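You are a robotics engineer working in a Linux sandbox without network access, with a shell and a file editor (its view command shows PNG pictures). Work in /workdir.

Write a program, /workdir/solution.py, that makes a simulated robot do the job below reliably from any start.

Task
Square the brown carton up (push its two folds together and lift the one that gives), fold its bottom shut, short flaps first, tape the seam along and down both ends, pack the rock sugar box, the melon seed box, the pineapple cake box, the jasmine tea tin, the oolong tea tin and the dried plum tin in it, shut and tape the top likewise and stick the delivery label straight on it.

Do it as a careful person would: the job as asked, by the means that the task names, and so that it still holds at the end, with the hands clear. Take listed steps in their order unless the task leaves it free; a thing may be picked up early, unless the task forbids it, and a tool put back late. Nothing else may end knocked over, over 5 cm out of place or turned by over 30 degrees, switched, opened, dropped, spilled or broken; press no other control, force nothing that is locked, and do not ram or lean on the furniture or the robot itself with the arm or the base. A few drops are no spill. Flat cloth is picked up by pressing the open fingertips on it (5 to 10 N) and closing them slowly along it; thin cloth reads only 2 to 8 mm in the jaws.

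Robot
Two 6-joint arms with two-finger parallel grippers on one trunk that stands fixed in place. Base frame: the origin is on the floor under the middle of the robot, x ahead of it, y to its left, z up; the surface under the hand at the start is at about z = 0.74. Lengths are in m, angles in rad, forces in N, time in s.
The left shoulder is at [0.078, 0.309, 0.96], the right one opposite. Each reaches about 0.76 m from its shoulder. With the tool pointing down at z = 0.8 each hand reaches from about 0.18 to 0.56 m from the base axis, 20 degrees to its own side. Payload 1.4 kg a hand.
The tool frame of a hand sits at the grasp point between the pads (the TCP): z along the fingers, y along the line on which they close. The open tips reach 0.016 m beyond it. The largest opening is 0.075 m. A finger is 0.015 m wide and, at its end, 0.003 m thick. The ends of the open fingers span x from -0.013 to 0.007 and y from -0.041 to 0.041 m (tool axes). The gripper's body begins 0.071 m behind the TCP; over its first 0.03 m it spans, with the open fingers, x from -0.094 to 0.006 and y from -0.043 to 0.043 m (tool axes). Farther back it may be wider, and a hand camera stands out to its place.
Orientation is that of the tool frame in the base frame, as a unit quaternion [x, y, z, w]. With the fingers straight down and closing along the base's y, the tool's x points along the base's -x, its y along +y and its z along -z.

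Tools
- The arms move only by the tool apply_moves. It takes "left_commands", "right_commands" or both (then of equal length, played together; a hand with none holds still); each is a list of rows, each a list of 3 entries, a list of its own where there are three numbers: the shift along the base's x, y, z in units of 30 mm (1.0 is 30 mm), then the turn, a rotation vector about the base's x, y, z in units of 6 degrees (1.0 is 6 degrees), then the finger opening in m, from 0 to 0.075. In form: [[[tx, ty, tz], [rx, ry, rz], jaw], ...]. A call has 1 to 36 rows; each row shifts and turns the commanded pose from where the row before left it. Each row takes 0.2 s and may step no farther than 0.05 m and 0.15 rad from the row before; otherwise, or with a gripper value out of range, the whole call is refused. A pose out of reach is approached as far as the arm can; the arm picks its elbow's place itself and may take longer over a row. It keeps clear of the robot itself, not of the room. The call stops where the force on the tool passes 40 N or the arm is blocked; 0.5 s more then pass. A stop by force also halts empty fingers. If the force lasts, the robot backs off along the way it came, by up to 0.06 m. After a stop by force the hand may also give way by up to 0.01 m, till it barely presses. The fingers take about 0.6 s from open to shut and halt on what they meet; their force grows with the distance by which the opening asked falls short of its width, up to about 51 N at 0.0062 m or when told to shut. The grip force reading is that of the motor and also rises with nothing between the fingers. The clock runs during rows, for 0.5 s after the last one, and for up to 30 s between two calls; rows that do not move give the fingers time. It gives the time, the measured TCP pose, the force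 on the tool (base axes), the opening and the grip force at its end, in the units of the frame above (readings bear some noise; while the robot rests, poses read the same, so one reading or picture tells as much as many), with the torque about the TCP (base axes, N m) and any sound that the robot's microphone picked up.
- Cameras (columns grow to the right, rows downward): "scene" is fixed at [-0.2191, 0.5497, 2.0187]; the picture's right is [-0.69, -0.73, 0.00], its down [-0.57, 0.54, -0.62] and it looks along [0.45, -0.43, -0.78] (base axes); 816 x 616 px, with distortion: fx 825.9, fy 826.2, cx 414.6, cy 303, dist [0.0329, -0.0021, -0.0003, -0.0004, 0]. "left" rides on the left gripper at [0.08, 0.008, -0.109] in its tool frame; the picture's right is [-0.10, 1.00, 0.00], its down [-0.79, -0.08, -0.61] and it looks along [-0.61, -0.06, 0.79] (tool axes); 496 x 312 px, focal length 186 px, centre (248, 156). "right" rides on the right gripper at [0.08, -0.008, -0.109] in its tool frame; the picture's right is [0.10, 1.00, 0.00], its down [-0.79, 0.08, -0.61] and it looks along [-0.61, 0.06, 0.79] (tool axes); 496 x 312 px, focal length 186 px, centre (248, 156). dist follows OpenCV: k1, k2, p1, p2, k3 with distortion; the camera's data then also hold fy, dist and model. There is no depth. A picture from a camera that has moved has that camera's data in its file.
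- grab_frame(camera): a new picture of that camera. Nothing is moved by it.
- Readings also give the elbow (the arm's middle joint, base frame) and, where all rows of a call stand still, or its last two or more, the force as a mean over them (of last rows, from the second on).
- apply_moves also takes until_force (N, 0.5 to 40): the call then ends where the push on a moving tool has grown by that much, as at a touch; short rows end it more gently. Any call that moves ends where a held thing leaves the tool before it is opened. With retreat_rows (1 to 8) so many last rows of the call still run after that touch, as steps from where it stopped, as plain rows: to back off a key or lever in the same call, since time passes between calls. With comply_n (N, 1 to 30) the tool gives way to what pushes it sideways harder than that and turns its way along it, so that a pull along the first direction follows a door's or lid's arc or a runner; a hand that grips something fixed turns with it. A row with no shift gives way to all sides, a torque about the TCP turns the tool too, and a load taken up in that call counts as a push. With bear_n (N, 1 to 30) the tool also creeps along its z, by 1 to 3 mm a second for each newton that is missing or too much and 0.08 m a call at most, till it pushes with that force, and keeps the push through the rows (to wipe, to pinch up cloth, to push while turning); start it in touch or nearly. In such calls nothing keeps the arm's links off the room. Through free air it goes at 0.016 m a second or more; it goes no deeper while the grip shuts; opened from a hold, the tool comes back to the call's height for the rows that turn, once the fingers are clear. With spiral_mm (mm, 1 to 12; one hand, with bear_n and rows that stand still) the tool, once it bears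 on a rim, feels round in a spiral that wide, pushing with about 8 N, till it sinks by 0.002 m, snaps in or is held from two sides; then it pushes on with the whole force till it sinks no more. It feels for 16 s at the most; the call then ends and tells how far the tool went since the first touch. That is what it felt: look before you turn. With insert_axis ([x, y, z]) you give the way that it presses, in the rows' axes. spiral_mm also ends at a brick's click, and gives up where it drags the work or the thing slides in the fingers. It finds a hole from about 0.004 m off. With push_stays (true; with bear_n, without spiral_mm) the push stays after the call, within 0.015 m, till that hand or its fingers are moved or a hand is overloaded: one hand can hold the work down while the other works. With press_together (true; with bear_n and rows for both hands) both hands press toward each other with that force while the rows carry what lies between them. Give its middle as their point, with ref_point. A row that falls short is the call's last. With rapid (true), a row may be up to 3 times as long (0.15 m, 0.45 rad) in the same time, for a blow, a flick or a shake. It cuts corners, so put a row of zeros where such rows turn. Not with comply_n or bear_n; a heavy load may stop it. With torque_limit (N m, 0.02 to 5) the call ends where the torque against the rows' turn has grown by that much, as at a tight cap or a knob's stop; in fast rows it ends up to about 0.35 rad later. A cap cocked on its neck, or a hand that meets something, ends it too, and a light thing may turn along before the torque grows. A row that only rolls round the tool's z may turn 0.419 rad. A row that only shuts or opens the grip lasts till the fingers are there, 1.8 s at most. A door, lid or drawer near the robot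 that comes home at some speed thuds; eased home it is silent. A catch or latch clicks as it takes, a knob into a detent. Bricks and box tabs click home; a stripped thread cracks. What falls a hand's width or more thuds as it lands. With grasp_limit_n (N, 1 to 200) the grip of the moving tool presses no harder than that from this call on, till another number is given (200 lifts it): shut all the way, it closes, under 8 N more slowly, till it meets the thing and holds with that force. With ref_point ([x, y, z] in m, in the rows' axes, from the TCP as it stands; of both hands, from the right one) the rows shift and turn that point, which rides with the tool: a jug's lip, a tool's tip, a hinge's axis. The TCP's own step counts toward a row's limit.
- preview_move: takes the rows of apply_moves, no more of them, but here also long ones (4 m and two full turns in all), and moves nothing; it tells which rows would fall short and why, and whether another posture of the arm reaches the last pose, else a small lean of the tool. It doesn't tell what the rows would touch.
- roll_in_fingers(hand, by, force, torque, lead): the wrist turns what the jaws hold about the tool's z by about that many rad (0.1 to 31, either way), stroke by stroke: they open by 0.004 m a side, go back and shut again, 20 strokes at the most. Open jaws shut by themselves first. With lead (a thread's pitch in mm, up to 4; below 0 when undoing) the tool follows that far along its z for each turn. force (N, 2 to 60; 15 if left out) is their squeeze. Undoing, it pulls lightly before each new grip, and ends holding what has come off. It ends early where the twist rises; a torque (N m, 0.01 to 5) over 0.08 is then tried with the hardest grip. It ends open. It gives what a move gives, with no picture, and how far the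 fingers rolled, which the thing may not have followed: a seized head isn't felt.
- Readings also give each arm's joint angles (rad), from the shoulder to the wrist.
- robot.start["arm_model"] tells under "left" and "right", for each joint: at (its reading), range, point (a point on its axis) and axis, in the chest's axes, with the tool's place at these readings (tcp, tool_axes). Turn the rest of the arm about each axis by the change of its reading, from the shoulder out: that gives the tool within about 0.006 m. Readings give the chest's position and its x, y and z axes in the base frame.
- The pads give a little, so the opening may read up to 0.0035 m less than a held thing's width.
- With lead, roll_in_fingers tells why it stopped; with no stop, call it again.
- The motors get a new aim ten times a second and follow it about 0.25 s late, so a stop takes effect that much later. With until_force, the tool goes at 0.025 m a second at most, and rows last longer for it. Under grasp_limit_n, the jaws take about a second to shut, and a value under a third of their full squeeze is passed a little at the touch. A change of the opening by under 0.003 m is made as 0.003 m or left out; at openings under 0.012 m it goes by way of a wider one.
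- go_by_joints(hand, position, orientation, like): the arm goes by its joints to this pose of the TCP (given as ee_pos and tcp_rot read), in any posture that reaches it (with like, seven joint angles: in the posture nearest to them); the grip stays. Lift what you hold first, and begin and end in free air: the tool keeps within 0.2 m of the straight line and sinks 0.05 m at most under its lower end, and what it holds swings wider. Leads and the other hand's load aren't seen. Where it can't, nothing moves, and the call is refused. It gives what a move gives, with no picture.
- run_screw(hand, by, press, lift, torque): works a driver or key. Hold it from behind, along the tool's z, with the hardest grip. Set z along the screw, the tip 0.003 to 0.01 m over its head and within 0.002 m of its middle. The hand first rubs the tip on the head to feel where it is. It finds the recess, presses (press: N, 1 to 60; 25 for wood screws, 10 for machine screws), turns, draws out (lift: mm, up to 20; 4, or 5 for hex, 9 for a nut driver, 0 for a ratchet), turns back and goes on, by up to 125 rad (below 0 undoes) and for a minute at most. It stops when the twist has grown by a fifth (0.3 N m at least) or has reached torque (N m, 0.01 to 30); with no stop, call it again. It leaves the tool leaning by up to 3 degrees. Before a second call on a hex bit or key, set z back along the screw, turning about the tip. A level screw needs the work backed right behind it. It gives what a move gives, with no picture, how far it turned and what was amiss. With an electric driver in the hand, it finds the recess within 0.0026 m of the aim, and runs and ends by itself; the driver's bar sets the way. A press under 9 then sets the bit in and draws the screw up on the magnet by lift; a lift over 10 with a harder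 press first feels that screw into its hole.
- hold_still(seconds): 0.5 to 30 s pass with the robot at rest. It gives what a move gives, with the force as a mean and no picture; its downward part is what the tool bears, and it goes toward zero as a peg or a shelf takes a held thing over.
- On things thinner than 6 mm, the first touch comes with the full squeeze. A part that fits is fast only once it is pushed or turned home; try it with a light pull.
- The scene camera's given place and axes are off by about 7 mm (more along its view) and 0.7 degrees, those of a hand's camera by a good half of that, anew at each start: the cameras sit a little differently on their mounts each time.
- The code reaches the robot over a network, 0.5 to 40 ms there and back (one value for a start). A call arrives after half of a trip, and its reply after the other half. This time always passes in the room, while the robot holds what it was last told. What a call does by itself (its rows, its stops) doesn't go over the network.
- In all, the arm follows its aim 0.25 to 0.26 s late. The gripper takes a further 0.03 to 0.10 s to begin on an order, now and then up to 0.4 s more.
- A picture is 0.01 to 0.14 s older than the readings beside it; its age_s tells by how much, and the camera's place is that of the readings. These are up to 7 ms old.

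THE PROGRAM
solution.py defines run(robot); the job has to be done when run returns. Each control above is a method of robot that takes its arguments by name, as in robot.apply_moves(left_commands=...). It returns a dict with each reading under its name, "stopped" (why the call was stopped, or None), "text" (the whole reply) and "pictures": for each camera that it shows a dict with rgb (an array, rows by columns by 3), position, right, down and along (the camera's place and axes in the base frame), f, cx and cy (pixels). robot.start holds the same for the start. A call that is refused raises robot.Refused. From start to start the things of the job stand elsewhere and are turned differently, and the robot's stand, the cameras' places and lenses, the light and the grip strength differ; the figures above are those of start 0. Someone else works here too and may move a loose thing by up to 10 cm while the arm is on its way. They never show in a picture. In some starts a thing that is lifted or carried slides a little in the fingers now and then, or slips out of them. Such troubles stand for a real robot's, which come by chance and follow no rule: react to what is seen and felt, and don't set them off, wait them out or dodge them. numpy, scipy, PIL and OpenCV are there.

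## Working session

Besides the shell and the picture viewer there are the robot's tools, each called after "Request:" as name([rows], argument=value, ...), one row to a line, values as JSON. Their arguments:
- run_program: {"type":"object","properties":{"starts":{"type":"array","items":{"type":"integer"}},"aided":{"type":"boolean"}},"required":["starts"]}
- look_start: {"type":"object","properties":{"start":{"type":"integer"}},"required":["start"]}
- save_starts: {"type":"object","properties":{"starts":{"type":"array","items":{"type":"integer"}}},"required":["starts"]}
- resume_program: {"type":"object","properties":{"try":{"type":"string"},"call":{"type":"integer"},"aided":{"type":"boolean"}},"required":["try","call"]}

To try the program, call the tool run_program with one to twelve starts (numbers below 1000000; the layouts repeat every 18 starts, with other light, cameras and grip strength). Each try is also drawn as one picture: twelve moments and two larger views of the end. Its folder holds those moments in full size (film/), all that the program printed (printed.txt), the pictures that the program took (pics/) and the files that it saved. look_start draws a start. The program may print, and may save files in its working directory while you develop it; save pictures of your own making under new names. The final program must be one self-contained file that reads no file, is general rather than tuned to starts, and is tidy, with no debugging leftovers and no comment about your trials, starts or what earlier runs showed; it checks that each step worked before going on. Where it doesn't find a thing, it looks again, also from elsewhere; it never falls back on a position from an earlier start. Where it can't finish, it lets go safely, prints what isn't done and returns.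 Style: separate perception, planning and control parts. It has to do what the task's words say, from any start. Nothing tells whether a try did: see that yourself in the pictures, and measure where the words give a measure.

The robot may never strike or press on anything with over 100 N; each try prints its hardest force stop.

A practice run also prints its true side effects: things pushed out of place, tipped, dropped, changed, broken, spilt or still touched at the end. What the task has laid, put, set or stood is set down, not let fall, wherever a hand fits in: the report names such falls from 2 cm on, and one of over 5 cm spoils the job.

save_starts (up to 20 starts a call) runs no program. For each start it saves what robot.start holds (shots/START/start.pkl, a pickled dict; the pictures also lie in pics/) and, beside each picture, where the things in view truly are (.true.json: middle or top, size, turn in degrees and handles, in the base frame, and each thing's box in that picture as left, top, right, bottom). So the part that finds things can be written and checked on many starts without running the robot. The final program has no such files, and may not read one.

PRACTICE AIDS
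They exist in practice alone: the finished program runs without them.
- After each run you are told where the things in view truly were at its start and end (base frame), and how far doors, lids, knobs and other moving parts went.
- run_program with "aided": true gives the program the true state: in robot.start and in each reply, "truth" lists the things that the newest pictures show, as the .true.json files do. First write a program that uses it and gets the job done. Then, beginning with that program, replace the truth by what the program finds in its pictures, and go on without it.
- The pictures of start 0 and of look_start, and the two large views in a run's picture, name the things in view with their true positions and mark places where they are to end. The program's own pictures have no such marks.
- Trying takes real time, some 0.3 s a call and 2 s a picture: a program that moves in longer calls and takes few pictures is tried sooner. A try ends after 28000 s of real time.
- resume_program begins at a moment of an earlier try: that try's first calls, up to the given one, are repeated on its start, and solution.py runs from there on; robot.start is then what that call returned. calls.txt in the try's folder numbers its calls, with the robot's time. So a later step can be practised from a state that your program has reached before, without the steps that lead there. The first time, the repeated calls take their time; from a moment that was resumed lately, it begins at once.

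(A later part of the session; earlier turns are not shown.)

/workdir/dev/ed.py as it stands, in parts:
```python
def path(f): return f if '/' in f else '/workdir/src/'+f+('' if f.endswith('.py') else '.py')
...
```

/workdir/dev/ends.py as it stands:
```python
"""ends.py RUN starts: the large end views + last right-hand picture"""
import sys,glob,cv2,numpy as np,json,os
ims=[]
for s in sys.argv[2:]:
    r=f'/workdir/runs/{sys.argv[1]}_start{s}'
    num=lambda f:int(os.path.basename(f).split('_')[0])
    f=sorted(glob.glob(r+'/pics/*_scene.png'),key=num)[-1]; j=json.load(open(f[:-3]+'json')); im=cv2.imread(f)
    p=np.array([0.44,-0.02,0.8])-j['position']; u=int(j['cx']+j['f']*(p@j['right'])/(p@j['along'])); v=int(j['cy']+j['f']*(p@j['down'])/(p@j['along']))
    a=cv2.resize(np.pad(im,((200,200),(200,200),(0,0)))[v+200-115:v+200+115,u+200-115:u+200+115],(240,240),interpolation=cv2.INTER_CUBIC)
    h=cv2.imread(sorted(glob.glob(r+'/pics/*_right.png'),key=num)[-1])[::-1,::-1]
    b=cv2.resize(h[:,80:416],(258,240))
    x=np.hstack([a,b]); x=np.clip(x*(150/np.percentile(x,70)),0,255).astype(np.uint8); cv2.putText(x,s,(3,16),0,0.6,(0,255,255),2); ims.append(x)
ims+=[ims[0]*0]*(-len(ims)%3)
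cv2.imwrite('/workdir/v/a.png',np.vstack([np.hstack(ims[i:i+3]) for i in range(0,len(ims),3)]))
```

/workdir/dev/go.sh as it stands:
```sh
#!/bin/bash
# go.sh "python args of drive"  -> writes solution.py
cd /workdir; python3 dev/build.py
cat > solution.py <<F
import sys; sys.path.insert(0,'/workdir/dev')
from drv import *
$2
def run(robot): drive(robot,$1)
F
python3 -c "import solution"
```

Request:
run_program(starts=[181,182,183,184,185,186,187,188,189,190,191,192])

```text
start 181: the program ran to its end; ended at 2363 s after 1117 calls; force stops 0; side effects: none; picture: runs/142_start181/film.png
truly, at the start (base frame, m): brown carton middle [0.411, -0.16, 0.742], turned -114.0 degrees; rock sugar box middle [0.599, 0.136, 0.758], turned -101.0 degrees; brown carton inside top [0.371, -0.141, 0.818], turned -114.0 degrees; melon seed box middle [0.479, 0.181, 0.759], turned 26.0 degrees; pineapple cake box middle [0.694, 0.06, 0.755], turned 163.0 degrees; jasmine tea tin middle [0.327, 0.125, 0.76], turned 53.0 degrees; oolong tea tin middle [0.43, 0.081, 0.76], turned -174.0 degrees; dried plum tin middle [0.57, 0.036, 0.757], turned 80.0 degrees; delivery label middle [0.633, -0.088, 0.815], turned -98.0 degrees; brown carton front bottom flap middle [0.33, -0.124, 0.742], turned to 0.0 degrees (shut 90.0, open 0.0); brown carton left bottom flap middle [0.348, -0.093, 0.748], turned to 0.0 degrees (shut 90.0, open 0.0); brown carton back bottom flap middle [0.269, -0.261, 0.751], turned to 0.0 degrees (shut 90.0, open 0.0); brown carton left wall middle [0.426, -0.127, 0.748], turned to 2.0 degrees (shut 90.0, open 0.0); brown carton back wall middle [0.351, -0.297, 0.751], turned to 178.0 degrees (shut 90.0, open 0.0); brown carton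 left top flap middle [0.503, -0.162, 0.748], turned to 0.0 degrees (shut 90.0, open 0.0); brown carton front top flap middle [0.493, -0.196, 0.742], turned to 0.0 degrees (shut 90.0, open 0.0)
truly, at the end (base frame, m): brown carton middle [0.435, 0.024, 0.792], turned -117.0 degrees; delivery label middle [0.393, 0.05, 0.845], turned -27.0 degrees
truly, parts that move: brown carton front bottom flap turns from 90 (shut) to 0 (open) degrees: 0 at the start, -2.2 to 90.3 on the way, 90 at the end; brown carton left bottom flap turns from 90 (shut) to 0 (open) degrees: 0 at the start, 0 to 156.6 on the way, 91 at the end; brown carton back bottom flap turns from 90 (shut) to 0 (open) degrees: 0 at the start, 0 to 90.3 on the way, 90 at the end; brown carton left wall turns from 90 (shut) to 0 (open) degrees: 2 at the start, 2 to 135 on the way, 90 at the end; brown carton back wall turns from 90 (shut) to 0 (open) degrees: 178 at the start, 45 to 178 on the way, 90 at the end; brown carton left top flap turns from 90 (shut) to 0 (open) degrees: 0 at the start, -1.4 to 157.8 on the way, 94.6 at the end; brown carton front top flap turns from 90 (shut) to 0 (open) degrees: 0 at the start, -0.7 to 90.3 on the way, 90.1 at the end; brown carton back top flap turns from 90 (shut) to 0 (open) degrees: 0 at the start, -1.9 to 90.3 on the way, 89.9 at the end
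Trying again: stopped in row 17 (right hand): the held thing left the tool.
Trying again: stopped in row 16 (right hand): the held thing left the tool.
Trying again: stopped in row 28 (right hand): the held thing left the tool.

start 182: the program ran to its end; ended at 2206 s after 1030 calls; force stops 0; side effects: none; picture: runs/142_start182/film.png
truly, at the start (base frame, m): brown carton middle [0.414, -0.255, 0.742], turned -70.0 degrees; rock sugar box middle [0.398, 0.015, 0.758], turned 84.0 degrees; brown carton inside top [0.372, -0.271, 0.818], turned -70.0 degrees; melon seed box middle [0.569, -0.056, 0.759], turned -124.0 degrees; pineapple cake box middle [0.7, -0.083, 0.755], turned -158.0 degrees; jasmine tea tin middle [0.486, 0.099, 0.76], turned -179.0 degrees; oolong tea tin middle [0.661, 0.047, 0.76], turned 134.0 degrees; dried plum tin middle [0.457, -0.059, 0.757], turned 82.0 degrees; delivery label middle [0.649, -0.212, 0.815], turned -95.0 degrees; brown carton left bottom flap middle [0.322, -0.252, 0.748], turned to 0.0 degrees (shut 90.0, open 0.0); brown carton front bottom flap middle [0.331, -0.286, 0.742], turned to 0.0 degrees (shut 90.0, open 0.0); brown carton left wall middle [0.402, -0.223, 0.748], turned to 2.0 degrees (shut 90.0, open 0.0); brown carton left top flap middle [0.482, -0.193, 0.748], turned to 0.0 degrees (shut 90.0, open 0.0); brown carton front top flap middle [0.497, -0.225, 0.742], turned to 0.0 degrees (shut 90.0, open 0.0); brown carton back bottom flap middle [0.383, -0.427, 0.751], turned to 0.0 degrees (shut 90.0, open 0.0); brown carton back wall middle [0.466, -0.396, 0.751], turned to 178.0 degrees (shut 90.0, open 0.0)
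truly, at the end (base frame, m): brown carton middle [0.465, -0.023, 0.792], turned -116.0 degrees; brown carton inside top [0.396, 0.01, 0.748], turned -116.0 degrees; melon seed box middle [0.36, 0.02, 0.764], turned -26.0 degrees; pineapple cake box middle [0.332, -0.041, 0.798], turned 144.0 degrees; oolong tea tin middle [0.402, -0.071, 0.807], turned 25.0 degrees; delivery label middle [0.424, -0.003, 0.845], turned -26.0 degrees
truly, parts that move: brown carton left bottom flap turns from 90 (shut) to 0 (open) degrees: 0 at the start, 0 to 156.7 on the way, 90.9 at the end; brown carton front bottom flap turns from 90 (shut) to 0 (open) degrees: 0 at the start, -3.2 to 90.3 on the way, 90 at the end; brown carton left wall turns from 90 (shut) to 0 (open) degrees: 2 at the start, 2 to 135 on the way, 90 at the end; brown carton left top flap turns from 90 (shut) to 0 (open) degrees: 0 at the start, -1.4 to 152.6 on the way, 91 at the end; brown carton front top flap turns from 90 (shut) to 0 (open) degrees: 0 at the start, -2.6 to 90.3 on the way, 90.1 at the end; brown carton back bottom flap turns from 90 (shut) to 0 (open) degrees: 0 at the start, 0 to 90.3 on the way, 90 at the end; brown carton back wall turns from 90 (shut) to 0 (open) degrees: 178 at the start, 45 to 178 on the way, 90 at the end; brown carton back top flap turns from 90 (shut) to 0 (open) degrees: 0 at the start, -2.8 to 90.3 on the way, 89.9 at the end
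Trying again: the tape does not come off the roll.
Trying again: stopped in row 13 (right hand): the held thing left the tool.
Trying again: the right hand is not where it should be.

start 183: the program ran to its end; ended at 1900 s after 917 calls; force stops 0; side effects: none; picture: runs/142_start183/film.png
truly, at the start (base frame, m): brown carton middle [0.397, -0.244, 0.742], turned -83.0 degrees; rock sugar box middle [0.328, 0.072, 0.758], turned -166.0 degrees; brown carton inside top [0.352, -0.249, 0.818], turned -83.0 degrees; melon seed box middle [0.606, 0.113, 0.759], turned 10.0 degrees; pineapple cake box middle [0.278, 0.156, 0.755], turned 96.0 degrees; jasmine tea tin middle [0.472, 0.11, 0.76], turned -86.0 degrees; oolong tea tin middle [0.4, -0.057, 0.76], turned 161.0 degrees; dried plum tin middle [0.507, 0.02, 0.757], turned -114.0 degrees; delivery label middle [0.669, -0.085, 0.815], turned -70.0 degrees; brown carton front bottom flap middle [0.309, -0.255, 0.742], turned to 0.0 degrees (shut 90.0, open 0.0); brown carton back bottom flap middle [0.327, -0.403, 0.751], turned to 0.0 degrees (shut 90.0, open 0.0); brown carton left bottom flap middle [0.308, -0.219, 0.748], turned to 0.0 degrees (shut 90.0, open 0.0); brown carton back wall middle [0.415, -0.392, 0.751], turned to 178.0 degrees (shut 90.0, open 0.0); brown carton left wall middle [0.392, -0.209, 0.748], turned to 2.0 degrees (shut 90.0, open 0.0); brown carton front top flap middle [0.485, -0.233, 0.742], turned to 0.0 degrees (shut 90.0, open 0.0); brown carton back top flap middle [0.503, -0.381, 0.751], turned to 0.0 degrees (shut 90.0, open 0.0)
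truly, at the end (base frame, m): brown carton middle [0.463, -0.015, 0.792], turned -117.0 degrees; pineapple cake box middle [0.34, -0.029, 0.802], turned -37.0 degrees; delivery label middle [0.424, 0.015, 0.845], turned -27.0 degrees
truly, parts that move: brown carton front bottom flap turns from 90 (shut) to 0 (open) degrees: 0 at the start, -2.2 to 90.3 on the way, 90 at the end; brown carton back bottom flap turns from 90 (shut) to 0 (open) degrees: 0 at the start, -0.5 to 90.3 on the way, 90 at the end; brown carton left bottom flap turns from 90 (shut) to 0 (open) degrees: 0 at the start, 0 to 158.8 on the way, 92.2 at the end; brown carton back wall turns from 90 (shut) to 0 (open) degrees: 178 at the start, 45 to 178 on the way, 90.3 at the end; brown carton left wall turns from 90 (shut) to 0 (open) degrees: 2 at the start, 2 to 135 on the way, 89.7 at the end; brown carton front top flap turns from 90 (shut) to 0 (open) degrees: 0 at the start, -2.7 to 90.3 on the way, 90.1 at the end; brown carton back top flap turns from 90 (shut) to 0 (open) degrees: 0 at the start, -2 to 90.3 on the way, 89.9 at the end; brown carton left top flap turns from 90 (shut) to 0 (open) degrees: 0 at the start, -1.5 to 154.1 on the way, 92.3 at the end

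start 184: the program ran to its end; ended at 2220 s after 1130 calls; force stops 0; side effects: none; picture: runs/142_start184/film.png
truly, at the start (base frame, m): brown carton middle [0.473, -0.29, 0.742], turned -68.0 degrees; rock sugar box middle [0.53, -0.104, 0.758], turned 82.0 degrees; brown carton inside top [0.432, -0.307, 0.818], turned -68.0 degrees; melon seed box middle [0.686, -0.004, 0.759], turned -68.0 degrees; pineapple cake box middle [0.425, 0.086, 0.755], turned -134.0 degrees; jasmine tea tin middle [0.319, 0.011, 0.76], turned -159.0 degrees; oolong tea tin middle [0.546, -0.012, 0.76], turned 4.0 degrees; dried plum tin middle [0.396, -0.085, 0.757], turned -101.0 degrees; delivery label middle [0.657, -0.183, 0.815], turned -69.0 degrees; brown carton left bottom flap middle [0.381, -0.289, 0.748], turned to 0.0 degrees (shut 90.0, open 0.0); brown carton front bottom flap middle [0.391, -0.323, 0.742], turned to 0.0 degrees (shut 90.0, open 0.0); brown carton back bottom flap middle [0.447, -0.463, 0.751], turned to 0.0 degrees (shut 90.0, open 0.0); brown carton left wall middle [0.46, -0.258, 0.748], turned to 2.0 degrees (shut 90.0, open 0.0); brown carton back wall middle [0.529, -0.43, 0.751], turned to 178.0 degrees (shut 90.0, open 0.0); brown carton left top flap middle [0.539, -0.226, 0.748], turned to 0.0 degrees (shut 90.0, open 0.0); brown carton front top flap middle [0.556, -0.257, 0.742], turned to 0.0 degrees (shut 90.0, open 0.0)
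truly, at the end (base frame, m): brown carton middle [0.463, -0.023, 0.792], turned -117.0 degrees; oolong tea tin middle [0.341, -0.033, 0.807], turned -139.0 degrees; delivery label middle [0.42, 0.0, 0.845], turned -26.0 degrees
truly, parts that move: brown carton left bottom flap turns from 90 (shut) to 0 (open) degrees: 0 at the start, 0 to 156.1 on the way, 90.6 at the end; brown carton front bottom flap turns from 90 (shut) to 0 (open) degrees: 0 at the start, -2.7 to 90.3 on the way, 90 at the end; brown carton back bottom flap turns from 90 (shut) to 0 (open) degrees: 0 at the start, 0 to 90.3 on the way, 90 at the end; brown carton left wall turns from 90 (shut) to 0 (open) degrees: 2 at the start, 2 to 135 on the way, 89.9 at the end; brown carton back wall turns from 90 (shut) to 0 (open) degrees: 178 at the start, 45 to 178 on the way, 90.1 at the end; brown carton left top flap turns from 90 (shut) to 0 (open) degrees: 0 at the start, -1.5 to 157.5 on the way, 94.3 at the end; brown carton front top flap turns from 90 (shut) to 0 (open) degrees: 0 at the start, -0.6 to 90.3 on the way, 90.1 at the end; brown carton back top flap turns from 90 (shut) to 0 (open) degrees: 0 at the start, -2.1 to 90.3 on the way, 89.8 at the end
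Trying again: stopped in row 7 (left hand): the held thing left the tool.
Trying again: the right hand is not where it should be.
Trying again: stopped in row 4 (right hand): the held thing left the tool.

start 185: the program ran to its end; ended at 1892 s after 867 calls; force stops 0; side effects: none; picture: runs/142_start185/film.png
truly, at the start (base frame, m): brown carton middle [0.442, -0.226, 0.742], turned -98.0 degrees; rock sugar box middle [0.34, 0.131, 0.758], turned 131.0 degrees; brown carton inside top [0.398, -0.22, 0.818], turned -98.0 degrees; melon seed box middle [0.671, 0.105, 0.759], turned 12.0 degrees; pineapple cake box middle [0.577, -0.005, 0.755], turned -168.0 degrees; jasmine tea tin middle [0.458, 0.103, 0.76], turned -96.0 degrees; oolong tea tin middle [0.459, -0.027, 0.76], turned 47.0 degrees; dried plum tin middle [0.367, 0.01, 0.757], turned -178.0 degrees; delivery label middle [0.679, -0.152, 0.815], turned -82.0 degrees; brown carton left bottom flap middle [0.363, -0.18, 0.748], turned to 0.0 degrees (shut 90.0, open 0.0); brown carton front bottom flap middle [0.354, -0.214, 0.742], turned to 0.0 degrees (shut 90.0, open 0.0); brown carton left wall middle [0.447, -0.191, 0.748], turned to 2.0 degrees (shut 90.0, open 0.0); brown carton back bottom flap middle [0.333, -0.362, 0.751], turned to 0.0 degrees (shut 90.0, open 0.0); brown carton back wall middle [0.421, -0.375, 0.751], turned to 178.0 degrees (shut 90.0, open 0.0); brown carton left top flap middle [0.531, -0.203, 0.748], turned to 0.0 degrees (shut 90.0, open 0.0); brown carton front top flap middle [0.53, -0.239, 0.742], turned to 0.0 degrees (shut 90.0, open 0.0)
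truly, at the end (base frame, m): brown carton middle [0.465, -0.022, 0.792], turned -118.0 degrees; pineapple cake box middle [0.333, -0.033, 0.802], turned 144.0 degrees; delivery label middle [0.425, -0.002, 0.845], turned -29.0 degrees
truly, parts that move: brown carton left bottom flap turns from 90 (shut) to 0 (open) degrees: 0 at the start, 0 to 156.9 on the way, 91.1 at the end; brown carton front bottom flap turns from 90 (shut) to 0 (open) degrees: 0 at the start, -3.3 to 90.4 on the way, 90 at the end; brown carton left wall turns from 90 (shut) to 0 (open) degrees: 2 at the start, 2 to 135 on the way, 89.4 at the end; brown carton back bottom flap turns from 90 (shut) to 0 (open) degrees: 0 at the start, 0 to 90.3 on the way, 90 at the end; brown carton back wall turns from 90 (shut) to 0 (open) degrees: 178 at the start, 45 to 178 on the way, 90.6 at the end; brown carton left top flap turns from 90 (shut) to 0 (open) degrees: 0 at the start, -1.3 to 153.6 on the way, 91.8 at the end; brown carton front top flap turns from 90 (shut) to 0 (open) degrees: 0 at the start, -2 to 90.3 on the way, 90.2 at the end; brown carton right bottom flap turns from 90 (shut) to 0 (open) degrees: -0 at the start, -0 to 147.5 on the way, 89.7 at the end

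start 186: the program ran to its end; ended at 1133 s after 418 calls; force stops 0; side effects: none; picture: runs/142_start186/film.png
truly, at the start (base frame, m): brown carton middle [0.45, -0.204, 0.742], turned -71.0 degrees; rock sugar box middle [0.365, 0.137, 0.758], turned -10.0 degrees; brown carton inside top [0.408, -0.219, 0.818], turned -71.0 degrees; melon seed box middle [0.485, 0.147, 0.759], turned 136.0 degrees; pineapple cake box middle [0.649, 0.107, 0.755], turned -103.0 degrees; jasmine tea tin middle [0.415, 0.01, 0.76], turned 158.0 degrees; oolong tea tin middle [0.76, 0.069, 0.76], turned -36.0 degrees; dried plum tin middle [0.538, -0.003, 0.757], turned 33.0 degrees; delivery label middle [0.656, -0.058, 0.815], turned -97.0 degrees; brown carton left bottom flap middle [0.358, -0.198, 0.748], turned to 0.0 degrees (shut 90.0, open 0.0); brown carton front bottom flap middle [0.366, -0.233, 0.742], turned to 0.0 degrees (shut 90.0, open 0.0); brown carton left wall middle [0.439, -0.171, 0.748], turned to 2.0 degrees (shut 90.0, open 0.0); brown carton back bottom flap middle [0.414, -0.375, 0.751], turned to 0.0 degrees (shut 90.0, open 0.0); brown carton back wall middle [0.498, -0.346, 0.751], turned to 178.0 degrees (shut 90.0, open 0.0); brown carton left top flap middle [0.519, -0.144, 0.748], turned to 0.0 degrees (shut 90.0, open 0.0); brown carton front top flap middle [0.534, -0.176, 0.742], turned to 0.0 degrees (shut 90.0, open 0.0)
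truly, at the end (base frame, m): brown carton middle [0.353, -0.154, 0.866], turned -45.0 degrees; rock sugar box middle [0.365, 0.137, 0.758], turned -10.0 degrees; brown carton inside top [0.408, -0.1, 0.911], turned -45.0 degrees; melon seed box middle [0.485, 0.147, 0.759], turned 136.0 degrees; pineapple cake box middle [0.649, 0.107, 0.755], turned -103.0 degrees; jasmine tea tin middle [0.422, 0.088, 0.76], turned -163.0 degrees; oolong tea tin middle [0.76, 0.069, 0.76], turned -36.0 degrees; dried plum tin middle [0.516, 0.082, 0.757], turned 1.0 degrees; delivery label middle [0.656, -0.058, 0.815], turned -97.0 degrees
truly, parts that move: brown carton left bottom flap turns from 90 (shut) to 0 (open) degrees: 0 at the start, 0 to 155.6 on the way, 92.9 at the end; brown carton front bottom flap turns from 90 (shut) to 0 (open) degrees: 0 at the start, -3.1 to 79.7 on the way, 46.1 at the end; brown carton left wall turns from 90 (shut) to 0 (open) degrees: 2 at the start, 2 to 97.7 on the way, 89.3 at the end; brown carton back bottom flap turns from 90 (shut) to 0 (open) degrees: 0 at the start, 0 to 79.8 on the way, 46.1 at the end; brown carton back wall turns from 90 (shut) to 0 (open) degrees: 178 at the start, 45 to 178 on the way, 90.7 at the end; brown carton left top flap turns from 90 (shut) to 0 (open) degrees: 0 at the start, 0 to 0 on the way, 0 at the end; brown carton front top flap turns from 90 (shut) to 0 (open) degrees: 0 at the start, -2.6 to 1.1 on the way, 0.6 at the end; brown carton back top flap turns from 90 (shut) to 0 (open) degrees: 0 at the start, 0 to 1.5 on the way, 0.6 at the end
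Trying again: stopped in row 6 (right hand): the held thing left the tool.
Trying again: no way to right the tape gun.
Trying again: no way to right the tape gun.
Trying again: no way to right the tape gun.
The tape gun is not back in its place: no way to right the tape gun.
Trying again: no way to right the tape gun.
Trying again: no way to right the tape gun.
Trying again: no way to right the tape gun.
The tape gun is not back in its place: no way to right the tape gun.
Stopped: no way to right the tape gun. Not done: shut and tape the bottom, turn the carton over, pack the goods, fold the short top flaps, shut and tape the top, put the tape gun back, stick the label on.

start 187: the program ran to its end; ended at 2354 s after 1068 calls; force stops 2, the hardest at 40 N; side effects: none; picture: runs/142_start187/film.png
truly, at the start (base frame, m): rock sugar box middle [0.37, -0.022, 0.758], turned -61.0 degrees; brown carton inside top [0.359, -0.277, 0.818], turned -53.0 degrees; melon seed box middle [0.412, 0.076, 0.759], turned 80.0 degrees; pineapple cake box middle [0.662, 0.066, 0.755], turned -30.0 degrees; jasmine tea tin middle [0.476, -0.026, 0.76], turned -159.0 degrees; oolong tea tin middle [0.632, -0.03, 0.76], turned 165.0 degrees; dried plum tin middle [0.524, 0.093, 0.757], turned -80.0 degrees; delivery label middle [0.644, -0.188, 0.815], turned -77.0 degrees; brown carton left bottom flap middle [0.306, -0.273, 0.748], turned to 0.0 degrees (shut 90.0, open 0.0); brown carton left wall middle [0.374, -0.222, 0.748], turned to 2.0 degrees (shut 90.0, open 0.0); brown carton front bottom flap middle [0.324, -0.304, 0.742], turned to 0.0 degrees (shut 90.0, open 0.0); brown carton left top flap middle [0.441, -0.171, 0.748], turned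 to 0.0 degrees (shut 90.0, open 0.0); brown carton front top flap middle [0.466, -0.197, 0.742], turned to 0.0 degrees (shut 90.0, open 0.0); brown carton back bottom flap middle [0.414, -0.423, 0.751], turned to 0.0 degrees (shut 90.0, open 0.0); brown carton back wall middle [0.485, -0.37, 0.751], turned to 178.0 degrees (shut 90.0, open 0.0); brown carton right bottom flap middle [0.438, -0.449, 0.744], turned to -0.0 degrees (shut 90.0, open 0.0)
truly, at the end (base frame, m): brown carton middle [0.462, -0.028, 0.792], turned -117.0 degrees; pineapple cake box middle [0.331, -0.043, 0.802], turned 140.0 degrees; delivery label middle [0.418, -0.006, 0.845], turned -27.0 degrees
truly, parts that move: brown carton left bottom flap turns from 90 (shut) to 0 (open) degrees: 0 at the start, 0 to 158 on the way, 91.8 at the end; brown carton left wall turns from 90 (shut) to 0 (open) degrees: 2 at the start, 2 to 135 on the way, 89.8 at the end; brown carton front bottom flap turns from 90 (shut) to 0 (open) degrees: 0 at the start, -2.4 to 90.3 on the way, 90 at the end; brown carton left top flap turns from 90 (shut) to 0 (open) degrees: 0 at the start, -1.4 to 156.8 on the way, 94.1 at the end; brown carton front top flap turns from 90 (shut) to 0 (open) degrees: 0 at the start, -0.8 to 90.3 on the way, 90.2 at the end; brown carton back bottom flap turns from 90 (shut) to 0 (open) degrees: 0 at the start, 0 to 90.3 on the way, 90 at the end; brown carton back wall turns from 90 (shut) to 0 (open) degrees: 178 at the start, 45 to 178 on the way, 90.2 at the end; brown carton right bottom flap turns from 90 (shut) to 0 (open) degrees: -0 at the start, -0 to 144.5 on the way, 89.7 at the end
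Trying again: the rock sugar box is not between the fingers, which are 0.000 m apart.
Trying again: stopped in row 10 (left hand): the force on the tool passed its limit at 40 N (the readings are from after the stop).
Trying again: stopped in row 9 (left hand): the force on the tool passed its limit at 40 N (the readings are from after the stop).
Trying again: the left hand is not where it should be.
Trying again: stopped in row 5 (right hand): the held thing left the tool.

start 188: the program ran to its end; ended at 1811 s after 890 calls; force stops 0; side effects: none; picture: runs/142_start188/film.png
truly, at the start (base frame, m): brown carton middle [0.462, -0.264, 0.742], turned -76.0 degrees; rock sugar box middle [0.32, 0.11, 0.758], turned 168.0 degrees; brown carton inside top [0.419, -0.275, 0.818], turned -76.0 degrees; melon seed box middle [0.404, 0.101, 0.759], turned 29.0 degrees; pineapple cake box middle [0.562, -0.066, 0.755], turned -32.0 degrees; jasmine tea tin middle [0.327, -0.097, 0.76], turned -24.0 degrees; oolong tea tin middle [0.43, -0.012, 0.76], turned 105.0 degrees; dried plum tin middle [0.616, 0.062, 0.757], turned 104.0 degrees; delivery label middle [0.668, -0.194, 0.815], turned -121.0 degrees; brown carton left bottom flap middle [0.371, -0.25, 0.748], turned to 0.0 degrees (shut 90.0, open 0.0); brown carton front bottom flap middle [0.376, -0.285, 0.742], turned to 0.0 degrees (shut 90.0, open 0.0); brown carton left wall middle [0.453, -0.23, 0.748], turned to 2.0 degrees (shut 90.0, open 0.0); brown carton back bottom flap middle [0.413, -0.431, 0.751], turned to 0.0 degrees (shut 90.0, open 0.0); brown carton left top flap middle [0.536, -0.209, 0.748], turned to 0.0 degrees (shut 90.0, open 0.0); brown carton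 back wall middle [0.499, -0.409, 0.751], turned to 178.0 degrees (shut 90.0, open 0.0); brown carton front top flap middle [0.548, -0.242, 0.742], turned to 0.0 degrees (shut 90.0, open 0.0)
truly, at the end (base frame, m): brown carton middle [0.465, -0.027, 0.792], turned -117.0 degrees; rock sugar box middle [0.358, 0.02, 0.763], turned -28.0 degrees; brown carton inside top [0.397, 0.008, 0.748], turned -117.0 degrees; melon seed box middle [0.423, -0.007, 0.764], turned 157.0 degrees; pineapple cake box middle [0.39, -0.07, 0.802], turned 163.0 degrees; jasmine tea tin middle [0.334, -0.031, 0.802], turned 169.0 degrees; oolong tea tin middle [0.397, -0.068, 0.767], turned -70.0 degrees; dried plum tin middle [0.334, -0.035, 0.764], turned -35.0 degrees; delivery label middle [0.421, -0.01, 0.845], turned -27.0 degrees
truly, parts that move: brown carton left bottom flap turns from 90 (shut) to 0 (open) degrees: 0 at the start, 0 to 158.6 on the way, 92.2 at the end; brown carton front bottom flap turns from 90 (shut) to 0 (open) degrees: 0 at the start, -2.7 to 90.3 on the way, 90 at the end; brown carton left wall turns from 90 (shut) to 0 (open) degrees: 2 at the start, 2 to 100.9 on the way, 89.9 at the end; brown carton back bottom flap turns from 90 (shut) to 0 (open) degrees: 0 at the start, 0 to 90.3 on the way, 90 at the end; brown carton left top flap turns from 90 (shut) to 0 (open) degrees: 0 at the start, -1.5 to 150.6 on the way, 90 at the end; brown carton back wall turns from 90 (shut) to 0 (open) degrees: 178 at the start, 45 to 178 on the way, 90.1 at the end; brown carton front top flap turns from 90 (shut) to 0 (open) degrees: 0 at the start, -0.8 to 90.3 on the way, 90.2 at the end; brown carton back top flap turns from 90 (shut) to 0 (open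) degrees: 0 at the start, -2.4 to 90.3 on the way, 89.9 at the end

start 189: the program ran to its end; ended at 2184 s after 994 calls; force stops 0; side effects: none; picture: runs/142_start189/film.png
truly, at the start (base frame, m): brown carton middle [0.438, -0.205, 0.742], turned -92.0 degrees; rock sugar box middle [0.369, 0.158, 0.758], turned 89.0 degrees; brown carton inside top [0.394, -0.203, 0.818], turned -92.0 degrees; melon seed box middle [0.369, -0.014, 0.759], turned 85.0 degrees; pineapple cake box middle [0.613, 0.055, 0.755], turned 53.0 degrees; jasmine tea tin middle [0.488, 0.055, 0.76], turned -156.0 degrees; oolong tea tin middle [0.712, -0.004, 0.76], turned -34.0 degrees; dried plum tin middle [0.511, -0.03, 0.757], turned -9.0 degrees; delivery label middle [0.653, -0.222, 0.815], turned -92.0 degrees; brown carton front bottom flap middle [0.349, -0.201, 0.742], turned to 0.0 degrees (shut 90.0, open 0.0); brown carton back bottom flap middle [0.343, -0.351, 0.751], turned to 0.0 degrees (shut 90.0, open 0.0); brown carton left bottom flap middle [0.355, -0.166, 0.748], turned to 0.0 degrees (shut 90.0, open 0.0); brown carton back wall middle [0.432, -0.354, 0.751], turned to 178.0 degrees (shut 90.0, open 0.0); brown carton left wall middle [0.44, -0.169, 0.748], turned to 2.0 degrees (shut 90.0, open 0.0); brown carton front top flap middle [0.527, -0.208, 0.742], turned to 0.0 degrees (shut 90.0, open 0.0); brown carton left top flap middle [0.524, -0.173, 0.748], turned to 0.0 degrees (shut 90.0, open 0.0)
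truly, at the end (base frame, m): brown carton middle [0.464, -0.024, 0.792], turned -118.0 degrees; oolong tea tin middle [0.338, -0.031, 0.802], turned 173.0 degrees; delivery label middle [0.426, -0.001, 0.845], turned -28.0 degrees; red tape gun middle [0.458, -0.589, 0.769], turned -1.0 degrees
truly, parts that move: brown carton front bottom flap turns from 90 (shut) to 0 (open) degrees: 0 at the start, -2.6 to 90.4 on the way, 90 at the end; brown carton back bottom flap turns from 90 (shut) to 0 (open) degrees: 0 at the start, 0 to 90.3 on the way, 90 at the end; brown carton left bottom flap turns from 90 (shut) to 0 (open) degrees: 0 at the start, 0 to 156.4 on the way, 90.9 at the end; brown carton back wall turns from 90 (shut) to 0 (open) degrees: 178 at the start, 45 to 178 on the way, 91 at the end; brown carton left wall turns from 90 (shut) to 0 (open) degrees: 2 at the start, 2 to 135 on the way, 89 at the end; brown carton front top flap turns from 90 (shut) to 0 (open) degrees: 0 at the start, -2.6 to 90.3 on the way, 90.1 at the end; brown carton left top flap turns from 90 (shut) to 0 (open) degrees: 0 at the start, -1.5 to 151.5 on the way, 90.7 at the end; brown carton back top flap turns from 90 (shut) to 0 (open) degrees: 0 at the start, -3.3 to 90.3 on the way, 89.9 at the end
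Trying again: stopped in row 33 (right hand): the held thing left the tool.
Trying again: stopped in row 8 (left hand): the held thing left the tool.

start 190: the program ran to its end; ended at 1913 s after 889 calls; force stops 0; side effects: none; picture: runs/142_start190/film.png
truly, at the start (base frame, m): brown carton middle [0.299, -0.045, 0.742], turned -90.0 degrees; rock sugar box middle [0.21, 0.305, 0.758], turned -28.0 degrees; brown carton inside top [0.254, -0.045, 0.818], turned -90.0 degrees; melon seed box middle [0.551, 0.267, 0.759], turned 110.0 degrees; pineapple cake box middle [0.225, 0.179, 0.755], turned -103.0 degrees; jasmine tea tin middle [0.527, 0.153, 0.76], turned -40.0 degrees; oolong tea tin middle [0.426, 0.13, 0.76], turned -121.0 degrees; dried plum tin middle [0.421, 0.281, 0.757], turned 50.0 degrees; delivery label middle [0.529, 0.01, 0.815], turned -90.0 degrees; brown carton left wall middle [0.299, -0.01, 0.748], turned to 2.0 degrees (shut 90.0, open 0.0); brown carton left bottom flap middle [0.214, -0.01, 0.748], turned to 0.0 degrees (shut 90.0, open 0.0); brown carton front bottom flap middle [0.21, -0.045, 0.742], turned to 0.0 degrees (shut 90.0, open 0.0); brown carton left top flap middle [0.384, -0.01, 0.748], turned to 0.0 degrees (shut 90.0, open 0.0); brown carton front top flap middle [0.388, -0.045, 0.742], turned to 0.0 degrees (shut 90.0, open 0.0); brown carton back wall middle [0.299, -0.195, 0.751], turned to 178.0 degrees (shut 90.0, open 0.0); brown carton back bottom flap middle [0.21, -0.195, 0.751], turned to 0.0 degrees (shut 90.0, open 0.0)
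truly, at the end (base frame, m): brown carton middle [0.456, -0.192, 0.792], turned -63.0 degrees; delivery label middle [0.418, -0.215, 0.845], turned -152.0 degrees; brown carton back top flap middle [0.354, -0.245, 0.843], turned to 89.7 degrees (shut 90.0, open 0.0); brown carton right top flap middle [0.422, -0.293, 0.839], turned to 89.8 degrees (shut 90.0, open 0.0); red tape gun middle [0.332, -0.451, 0.769], turned 4.0 degrees; brown carton back wall middle [0.32, -0.262, 0.792], turned to 90.1 degrees (shut 90.0, open 0.0); brown carton front top flap middle [0.422, -0.21, 0.843], turned to 90.1 degrees (shut 90.0, open 0.0); brown carton right wall middle [0.439, -0.327, 0.792], turned to 89.9 degrees (shut 90.0, open 0.0); brown carton left top flap middle [0.355, -0.162, 0.839], turned to 89.8 degrees (shut 90.0, open 0.0); long post middle [0.319, -0.671, 0.827], turned 90.0 degrees; long post middle [0.369, -0.671, 0.827], turned 90.0 degrees; long post middle [0.419, -0.671, 0.827], turned 90.0 degrees
truly, parts that move: brown carton left wall turns from 90 (shut) to 0 (open) degrees: 2 at the start, 2 to 97.7 on the way, 89.9 at the end; brown carton left bottom flap turns from 90 (shut) to 0 (open) degrees: 0 at the start, 0 to 158.7 on the way, 92.2 at the end; brown carton front bottom flap turns from 90 (shut) to 0 (open) degrees: 0 at the start, -2.4 to 90.3 on the way, 90 at the end; brown carton left top flap turns from 90 (shut) to 0 (open) degrees: 0 at the start, -1.5 to 148.9 on the way, 89.8 at the end; brown carton front top flap turns from 90 (shut) to 0 (open) degrees: 0 at the start, -1.3 to 90.3 on the way, 90.1 at the end; brown carton back wall turns from 90 (shut) to 0 (open) degrees: 178 at the start, 45 to 178 on the way, 90.1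 at the end; brown carton back bottom flap turns from 90 (shut) to 0 (open) degrees: 0 at the start, -3.4 to 90.3 on the way, 90 at the end; brown carton back top flap turns from 90 (shut) to 0 (open) degrees: 0 at the start, -2.1 to 90.1 on the way, 89.7 at the end

start 191: the program ran to its end; ended at 2144 s after 919 calls; force stops 0; side effects: none; picture: runs/142_start191/film.png
truly, at the start (base frame, m): rock sugar box middle [0.285, 0.217, 0.758], turned 1.0 degrees; brown carton inside top [0.343, -0.172, 0.818], turned -104.0 degrees; melon seed box middle [0.474, 0.027, 0.759], turned 14.0 degrees; pineapple cake box middle [0.512, 0.194, 0.755], turned -158.0 degrees; jasmine tea tin middle [0.353, 0.089, 0.76], turned 28.0 degrees; oolong tea tin middle [0.66, 0.014, 0.76], turned -2.0 degrees; dried plum tin middle [0.558, 0.087, 0.757], turned -28.0 degrees; delivery label middle [0.579, -0.09, 0.815], turned -90.0 degrees; brown carton left bottom flap middle [0.312, -0.128, 0.748], turned to 0.0 degrees (shut 90.0, open 0.0); brown carton front bottom flap middle [0.3, -0.161, 0.742], turned to 0.0 degrees (shut 90.0, open 0.0); brown carton left wall middle [0.395, -0.149, 0.748], turned to 2.0 degrees (shut 90.0, open 0.0); brown carton back bottom flap middle [0.264, -0.307, 0.751], turned to 0.0 degrees (shut 90.0, open 0.0); brown carton back wall middle [0.35, -0.328, 0.751], turned to 178.0 degrees (shut 90.0, open 0.0); brown carton left top flap middle [0.477, -0.169, 0.748], turned to 0.0 degrees (shut 90.0, open 0.0); brown carton front top flap middle [0.472, -0.204, 0.742], turned to 0.0 degrees (shut 90.0, open 0.0); brown carton back top flap middle [0.436, -0.35, 0.751], turned to 0.0 degrees (shut 90.0, open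 0.0)
truly, at the end (base frame, m): brown carton middle [0.558, 0.08, 0.792], turned -116.0 degrees; oolong tea tin middle [0.43, 0.07, 0.801], turned -103.0 degrees; delivery label middle [0.455, 0.129, 0.845], turned -27.0 degrees; red tape gun middle [0.377, -0.547, 0.769], turned 18.0 degrees; brown carton back top flap middle [0.454, 0.131, 0.843], turned to 89.9 degrees (shut 90.0, open 0.0)
truly, parts that move: brown carton left bottom flap turns from 90 (shut) to 0 (open) degrees: 0 at the start, 0 to 157.2 on the way, 90.1 at the end; brown carton front bottom flap turns from 90 (shut) to 0 (open) degrees: 0 at the start, -2.4 to 90.3 on the way, 90 at the end; brown carton left wall turns from 90 (shut) to 0 (open) degrees: 2 at the start, 2 to 135 on the way, 89.9 at the end; brown carton back bottom flap turns from 90 (shut) to 0 (open) degrees: 0 at the start, 0 to 90.3 on the way, 90 at the end; brown carton back wall turns from 90 (shut) to 0 (open) degrees: 178 at the start, 45 to 178 on the way, 90.1 at the end; brown carton left top flap turns from 90 (shut) to 0 (open) degrees: 0 at the start, -1.5 to 154.9 on the way, 92.7 at the end; brown carton front top flap turns from 90 (shut) to 0 (open) degrees: 0 at the start, -1.9 to 90 on the way, 89.9 at the end; brown carton back top flap turns from 90 (shut) to 0 (open) degrees: 0 at the start, -2.1 to 90.3 on the way, 89.9 at the end
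Trying again: stopped in row 25 (right hand): the held thing left the tool.

start 192: the program ran to its end; ended at 2221 s after 1076 calls; force stops 1, the hardest at 40 N; side effects: none; picture: runs/142_start192/film.png
truly, at the start (base frame, m): brown carton middle [0.5, -0.048, 0.742], turned -85.0 degrees; rock sugar box middle [0.392, 0.275, 0.758], turned 57.0 degrees; brown carton inside top [0.455, -0.052, 0.818], turned -85.0 degrees; melon seed box middle [0.502, 0.233, 0.759], turned 36.0 degrees; pineapple cake box middle [0.499, 0.132, 0.755], turned -41.0 degrees; jasmine tea tin middle [0.632, 0.176, 0.76], turned -52.0 degrees; oolong tea tin middle [0.77, 0.181, 0.76], turned 44.0 degrees; dried plum tin middle [0.687, 0.26, 0.757], turned -84.0 degrees; delivery label middle [0.74, 0.022, 0.815], turned -88.0 degrees; brown carton front bottom flap middle [0.411, -0.055, 0.742], turned to 0.0 degrees (shut 90.0, open 0.0); brown carton left bottom flap middle [0.412, -0.02, 0.748], turned to 0.0 degrees (shut 90.0, open 0.0); brown carton back bottom flap middle [0.423, -0.205, 0.751], turned to 0.0 degrees (shut 90.0, open 0.0); brown carton left wall middle [0.497, -0.013, 0.748], turned to 2.0 degrees (shut 90.0, open 0.0); brown carton right bottom flap middle [0.43, -0.24, 0.744], turned to -0.0 degrees (shut 90.0, open 0.0); brown carton back wall middle [0.512, -0.198, 0.751], turned to 178.0 degrees (shut 90.0, open 0.0); brown carton right wall middle [0.514, -0.233, 0.744], turned to 2.0 degrees (shut 90.0, open 0.0)
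truly, at the end (base frame, m): brown carton middle [0.508, -0.023, 0.792], turned -116.0 degrees; dried plum tin middle [0.38, -0.035, 0.804], turned 147.0 degrees; delivery label middle [0.407, 0.019, 0.845], turned -26.0 degrees
truly, parts that move: brown carton front bottom flap turns from 90 (shut) to 0 (open) degrees: 0 at the start, -1.2 to 90.4 on the way, 90 at the end; brown carton left bottom flap turns from 90 (shut) to 0 (open) degrees: 0 at the start, 0 to 155.2 on the way, 90 at the end; brown carton back bottom flap turns from 90 (shut) to 0 (open) degrees: 0 at the start, -0.2 to 90.3 on the way, 90 at the end; brown carton left wall turns from 90 (shut) to 0 (open) degrees: 2 at the start, 2 to 135 on the way, 89.8 at the end; brown carton right bottom flap turns from 90 (shut) to 0 (open) degrees: -0 at the start, -0 to 144.5 on the way, 89.7 at the end; brown carton back wall turns from 90 (shut) to 0 (open) degrees: 178 at the start, 45 to 178 on the way, 90.2 at the end; brown carton right wall turns from 90 (shut) to 0 (open) degrees: 2 at the start, 2 to 135 on the way, 89.8 at the end; brown carton left top flap turns from 90 (shut) to 0 (open) degrees: 0 at the start, -1.5 to 158.8 on the way, 96.4 at the end
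Trying again: the carton has not given.
Trying again: the carton has not given.
Trying again: the carton has not given.
Trying again: stopped in row 10 (left hand): the force on the tool passed its limit at 40 N (the readings are from after the stop).
Trying again: the left flap has sprung back.
```

```bash
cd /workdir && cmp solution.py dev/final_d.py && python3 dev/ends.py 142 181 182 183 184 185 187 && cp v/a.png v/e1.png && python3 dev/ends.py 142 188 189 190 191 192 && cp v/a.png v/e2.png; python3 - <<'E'
import glob,cv2,numpy as np,os
r='/workdir/runs/142_start186'
calls=[int(l.split()[0]) for l in open(r+'/calls.txt') if 'grab_frame' in l]
num=lambda f:int(os.path.basename(f).split('_')[0])
fs=[f for f in sorted(glob.glob(r+'/pics/*.png'),key=num) if num(f)]
print([(c,f.split('_')[-1][0]) for c,f in zip(calls,fs)][-60:])
sc=[(c,f) for c,f in zip(calls,fs) if 'scene' in f]
rt=[(c,f) for c,f in zip(calls,fs) if 'right' in f]
a=cv2.imread(sc[-1][1])
b=np.vstack([cv2.imread(f)[::-1,::-1][:308] for c,f in rt[-2:]])
cv2.imwrite('/workdir/v/a.png',np.hstack([a,b]))
E
```

```text
[(246, 's'), (248, 's'), (267, 'r'), (268, 's'), (270, 's'), (279, 'r'), (280, 's'), (283, 'r'), (284, 's'), (300, 's'), (302, 'r'), (303, 's'), (305, 's'), (307, 'l'), (310, 'r'), (311, 's'), (314, 'r'), (315, 's'), (320, 's'), (322, 'r'), (323, 's'), (326, 'r'), (327, 's'), (332, 's'), (334, 'r'), (335, 's'), (338, 'r'), (339, 's'), (344, 's'), (346, 'r'), (347, 's'), (350, 'r'), (351, 's'), (356, 's'), (358, 'r'), (359, 's'), (361, 's'), (363, 'r'), (364, 's'), (369, 's'), (371, 'r'), (372, 's'), (375, 'r'), (376, 's'), (381, 's'), (383, 'r'), (384, 's'), (387, 'r'), (388, 's'), (393, 's'), (395, 'r'), (396, 's'), (399, 'r'), (400, 's'), (405, 's'), (407, 'r'), (408, 's'), (410, 's'), (412,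 'r'), (413, 's')]
```

View /workdir/v/e1.png

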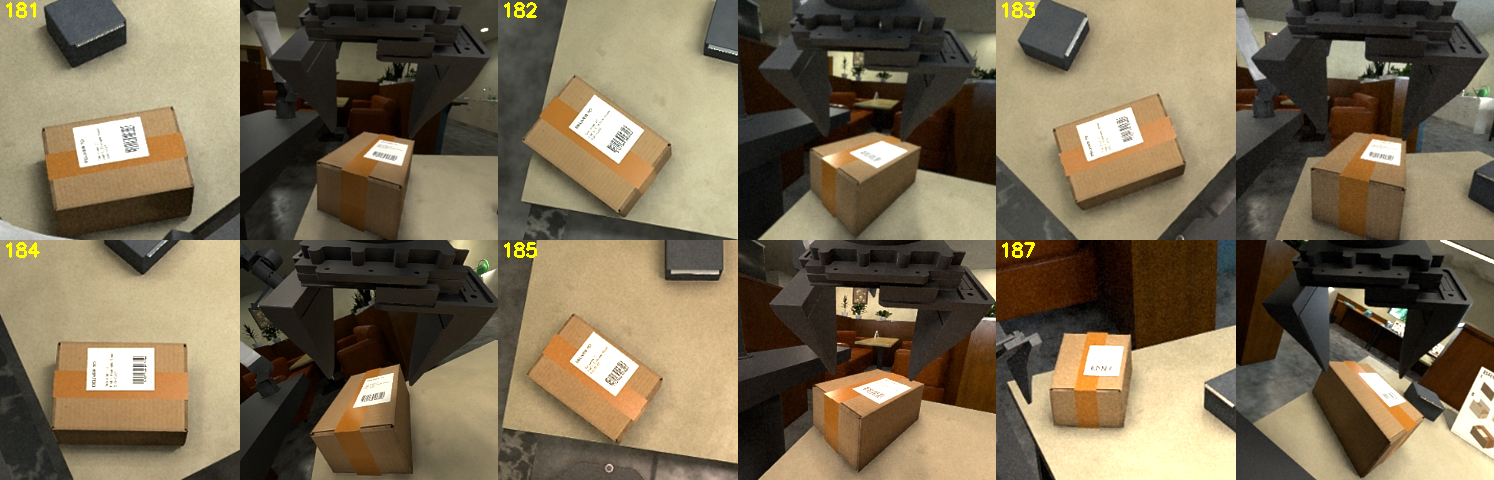

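View /workdir/v/e2.png

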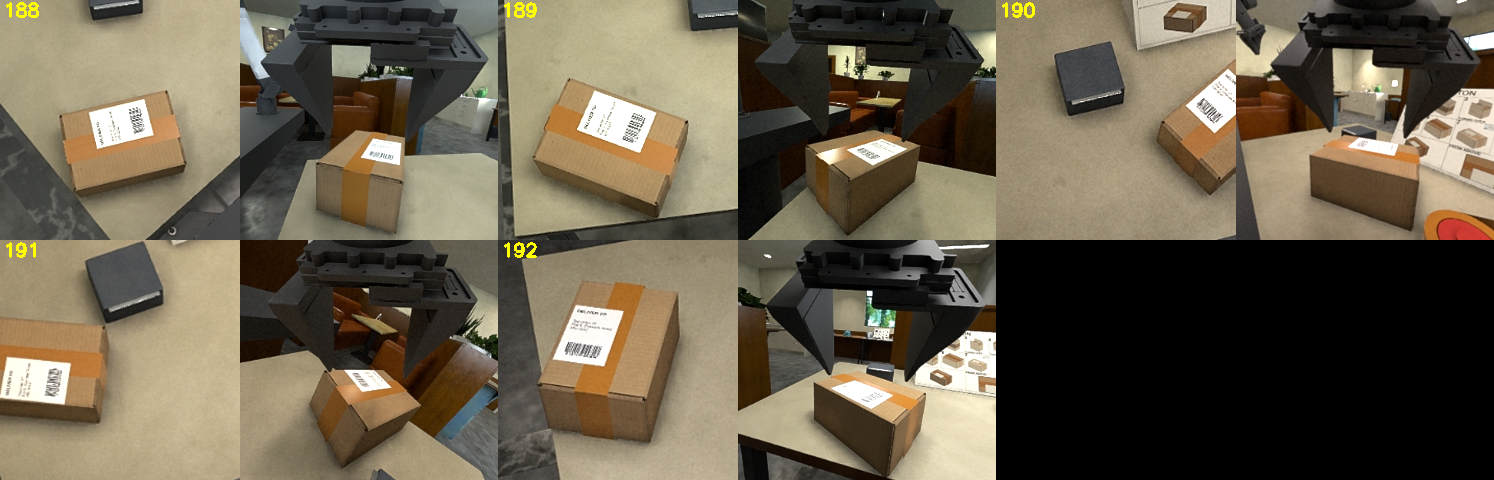

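View /workdir/v/a.png

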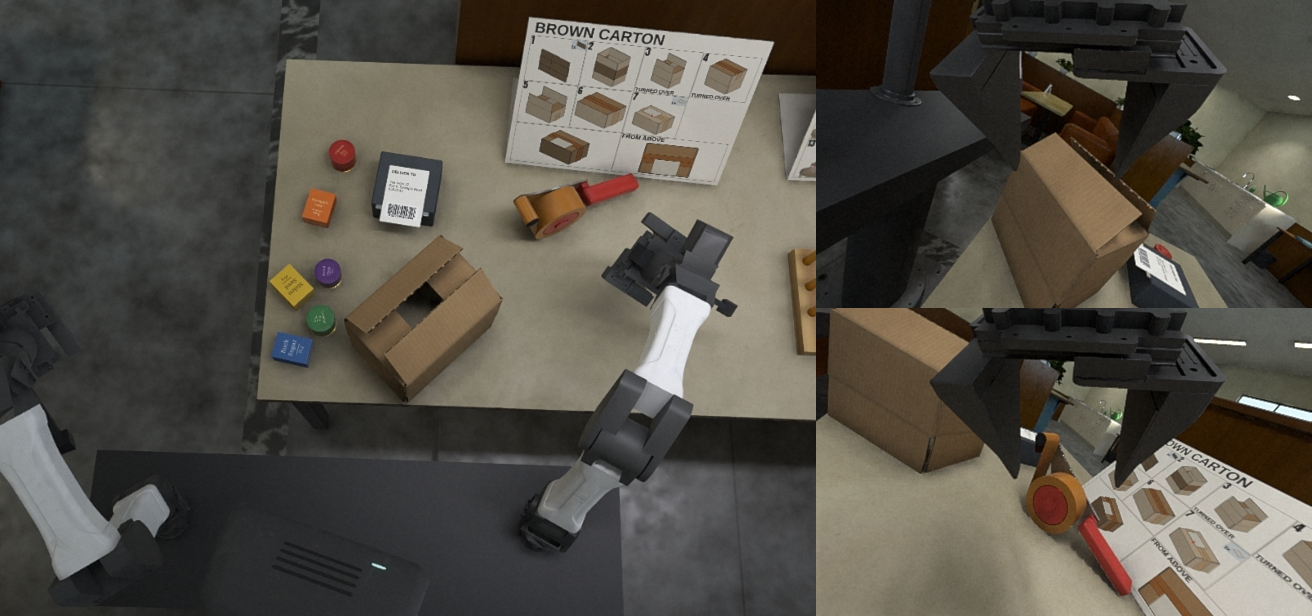

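```bash
cd /workdir && dev/go.sh "0,tries=6,quiet=True" && grep -n "^GUN_" src/c_things.py src/*.py | sort -u | cut -c1-170; grep -n "^def pressing" -A10 src/*.py | cut -d- -f3-; grep -n "^def fingertip" -A8 src/*.py | cut -d- -f3-; grep -n "^def outward" -A8 src/*.py | cut -d- -f3-; sed -n 255,273p src/c_things.py
```

```text
src/c_things.py:260:GUN_LEVEL = 0.029                           # half its thickness
src/c_things.py:261:GUN_ROLL, GUN_ROLLER = vec(0.0375, 0.0085, 0), vec(0.1425, -0.0515, 0)
src/c_things.py:262:GUN_HANDLE = vec(-0.087, -0.0185, 0)
src/c_things.py:263:GUN_PARTS = [Solid(shape, middle, np.eye(3), colour) for shape, middle, colour in (
src/c_things.py:267:GUN_UNDERSIDE = [Solid(cylinder(0.076, 0.002), GUN_ROLL - 0.025 * Z, np.eye(3), 'red'), Solid(
src/c_things.py:270:GUN_CORNERS = np.vstack([part.middle + part.shape.corners for part in GUN_PARTS])
src/f3_tape.py:5:GUN_WEIGHT, GUN_BALANCE = 4.3, vec(0.03, 0.005, 0)
src/f3_tape.py:6:GUN_BALLS = np.array([[*(GUN_ROLL + 0.026 * heading(a)), 0.03] for a in range(0, 360, 60)]
src/b_arm.py:205:def pressing(point, R, push, jaw=0.0):
    """Waypoint that has the lowest corner of the fingers bear down on a point."""
    return fingertip(point + 0.01 * abs(R[2, 0]) * Z, R, -push * Z, jaw)


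src/b_arm.py:200:def fingertip(point, R, force=NONE, jaw=0.0):
    """Waypoint that has the end of the fingers at a point."""
    return Waypoint(point - R @ TIP, R, jaw, force, point)


def pressing(point, R, push, jaw=0.0):
    """Waypoint that has the lowest corner of the fingers bear down on a point."""
    return fingertip(point + 0.01 * abs(R[2, 0]) * Z, R, -push * Z, jaw)

src/f1_carton.py:48:def outward(hand, point, pitch):
    """Tool frame with the fingers pointing straight away from the arm's base."""
    return aim(azimuth(point - arm_base(hand)), pitch)


def sliding(carton, goal):
    """Ways to slide the carton, flat or nearly so, to a goal, with a fingertip bearing on each half."""
    flat, end, high = carton.flattened(), goal.flattened(), 0.07 + 2 * HALF_WIDTH * sin(carton.shear)
    pairs = [((-0.15, 0), (0.15, 0)), ((-0.11, 0), (0.11, 0)), ((-0.165, -0.09), (0.12, 0)), ((-0.15, 0), (0.15, 0.08))]
        R = turn(Z, self.yaw)
        body = Solid(cuboid(0.108, 0.119, 0.074), self.place + R @ vec(0.03, 0, 0.037), R, 'dark')
        return [body, *self.label().solids()] if self.loaded else [body]


GUN_LEVEL = 0.029                           # half its thickness
GUN_ROLL, GUN_ROLLER = vec(0.0375, 0.0085, 0), vec(0.1425, -0.0515, 0)
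GUN_HANDLE = vec(-0.087, -0.0185, 0)
GUN_PARTS = [Solid(shape, middle, np.eye(3), colour) for shape, middle, colour in (
    (cylinder(0.108, 0.05), GUN_ROLL, 'brown'), (cylinder(0.076, 0.002), GUN_ROLL + 0.025 * Z, 'red'),
    (cuboid(0.128, 0.022, 0.031), GUN_HANDLE, 'red'), (cylinder(0.022, 0.052), GUN_ROLLER, 'dark'),
    (cuboid(0.06, 0.04, 0.058), vec(0.11, -0.03, 0), None))]
GUN_UNDERSIDE = [Solid(cylinder(0.076, 0.002), GUN_ROLL - 0.025 * Z, np.eye(3), 'red'), Solid(
    Prism([(-0.096, -0.0205), (0.089, -0.0395), (0.096, -0.0305), (0.014, 0.0395), (-0.096, 0.0355)], 0.002),
    vec(0.056, -0.0155, -0.0285), np.eye(3), 'steel')]
GUN_CORNERS = np.vstack([part.middle + part.shape.corners for part in GUN_PARTS])


@dataclass
```

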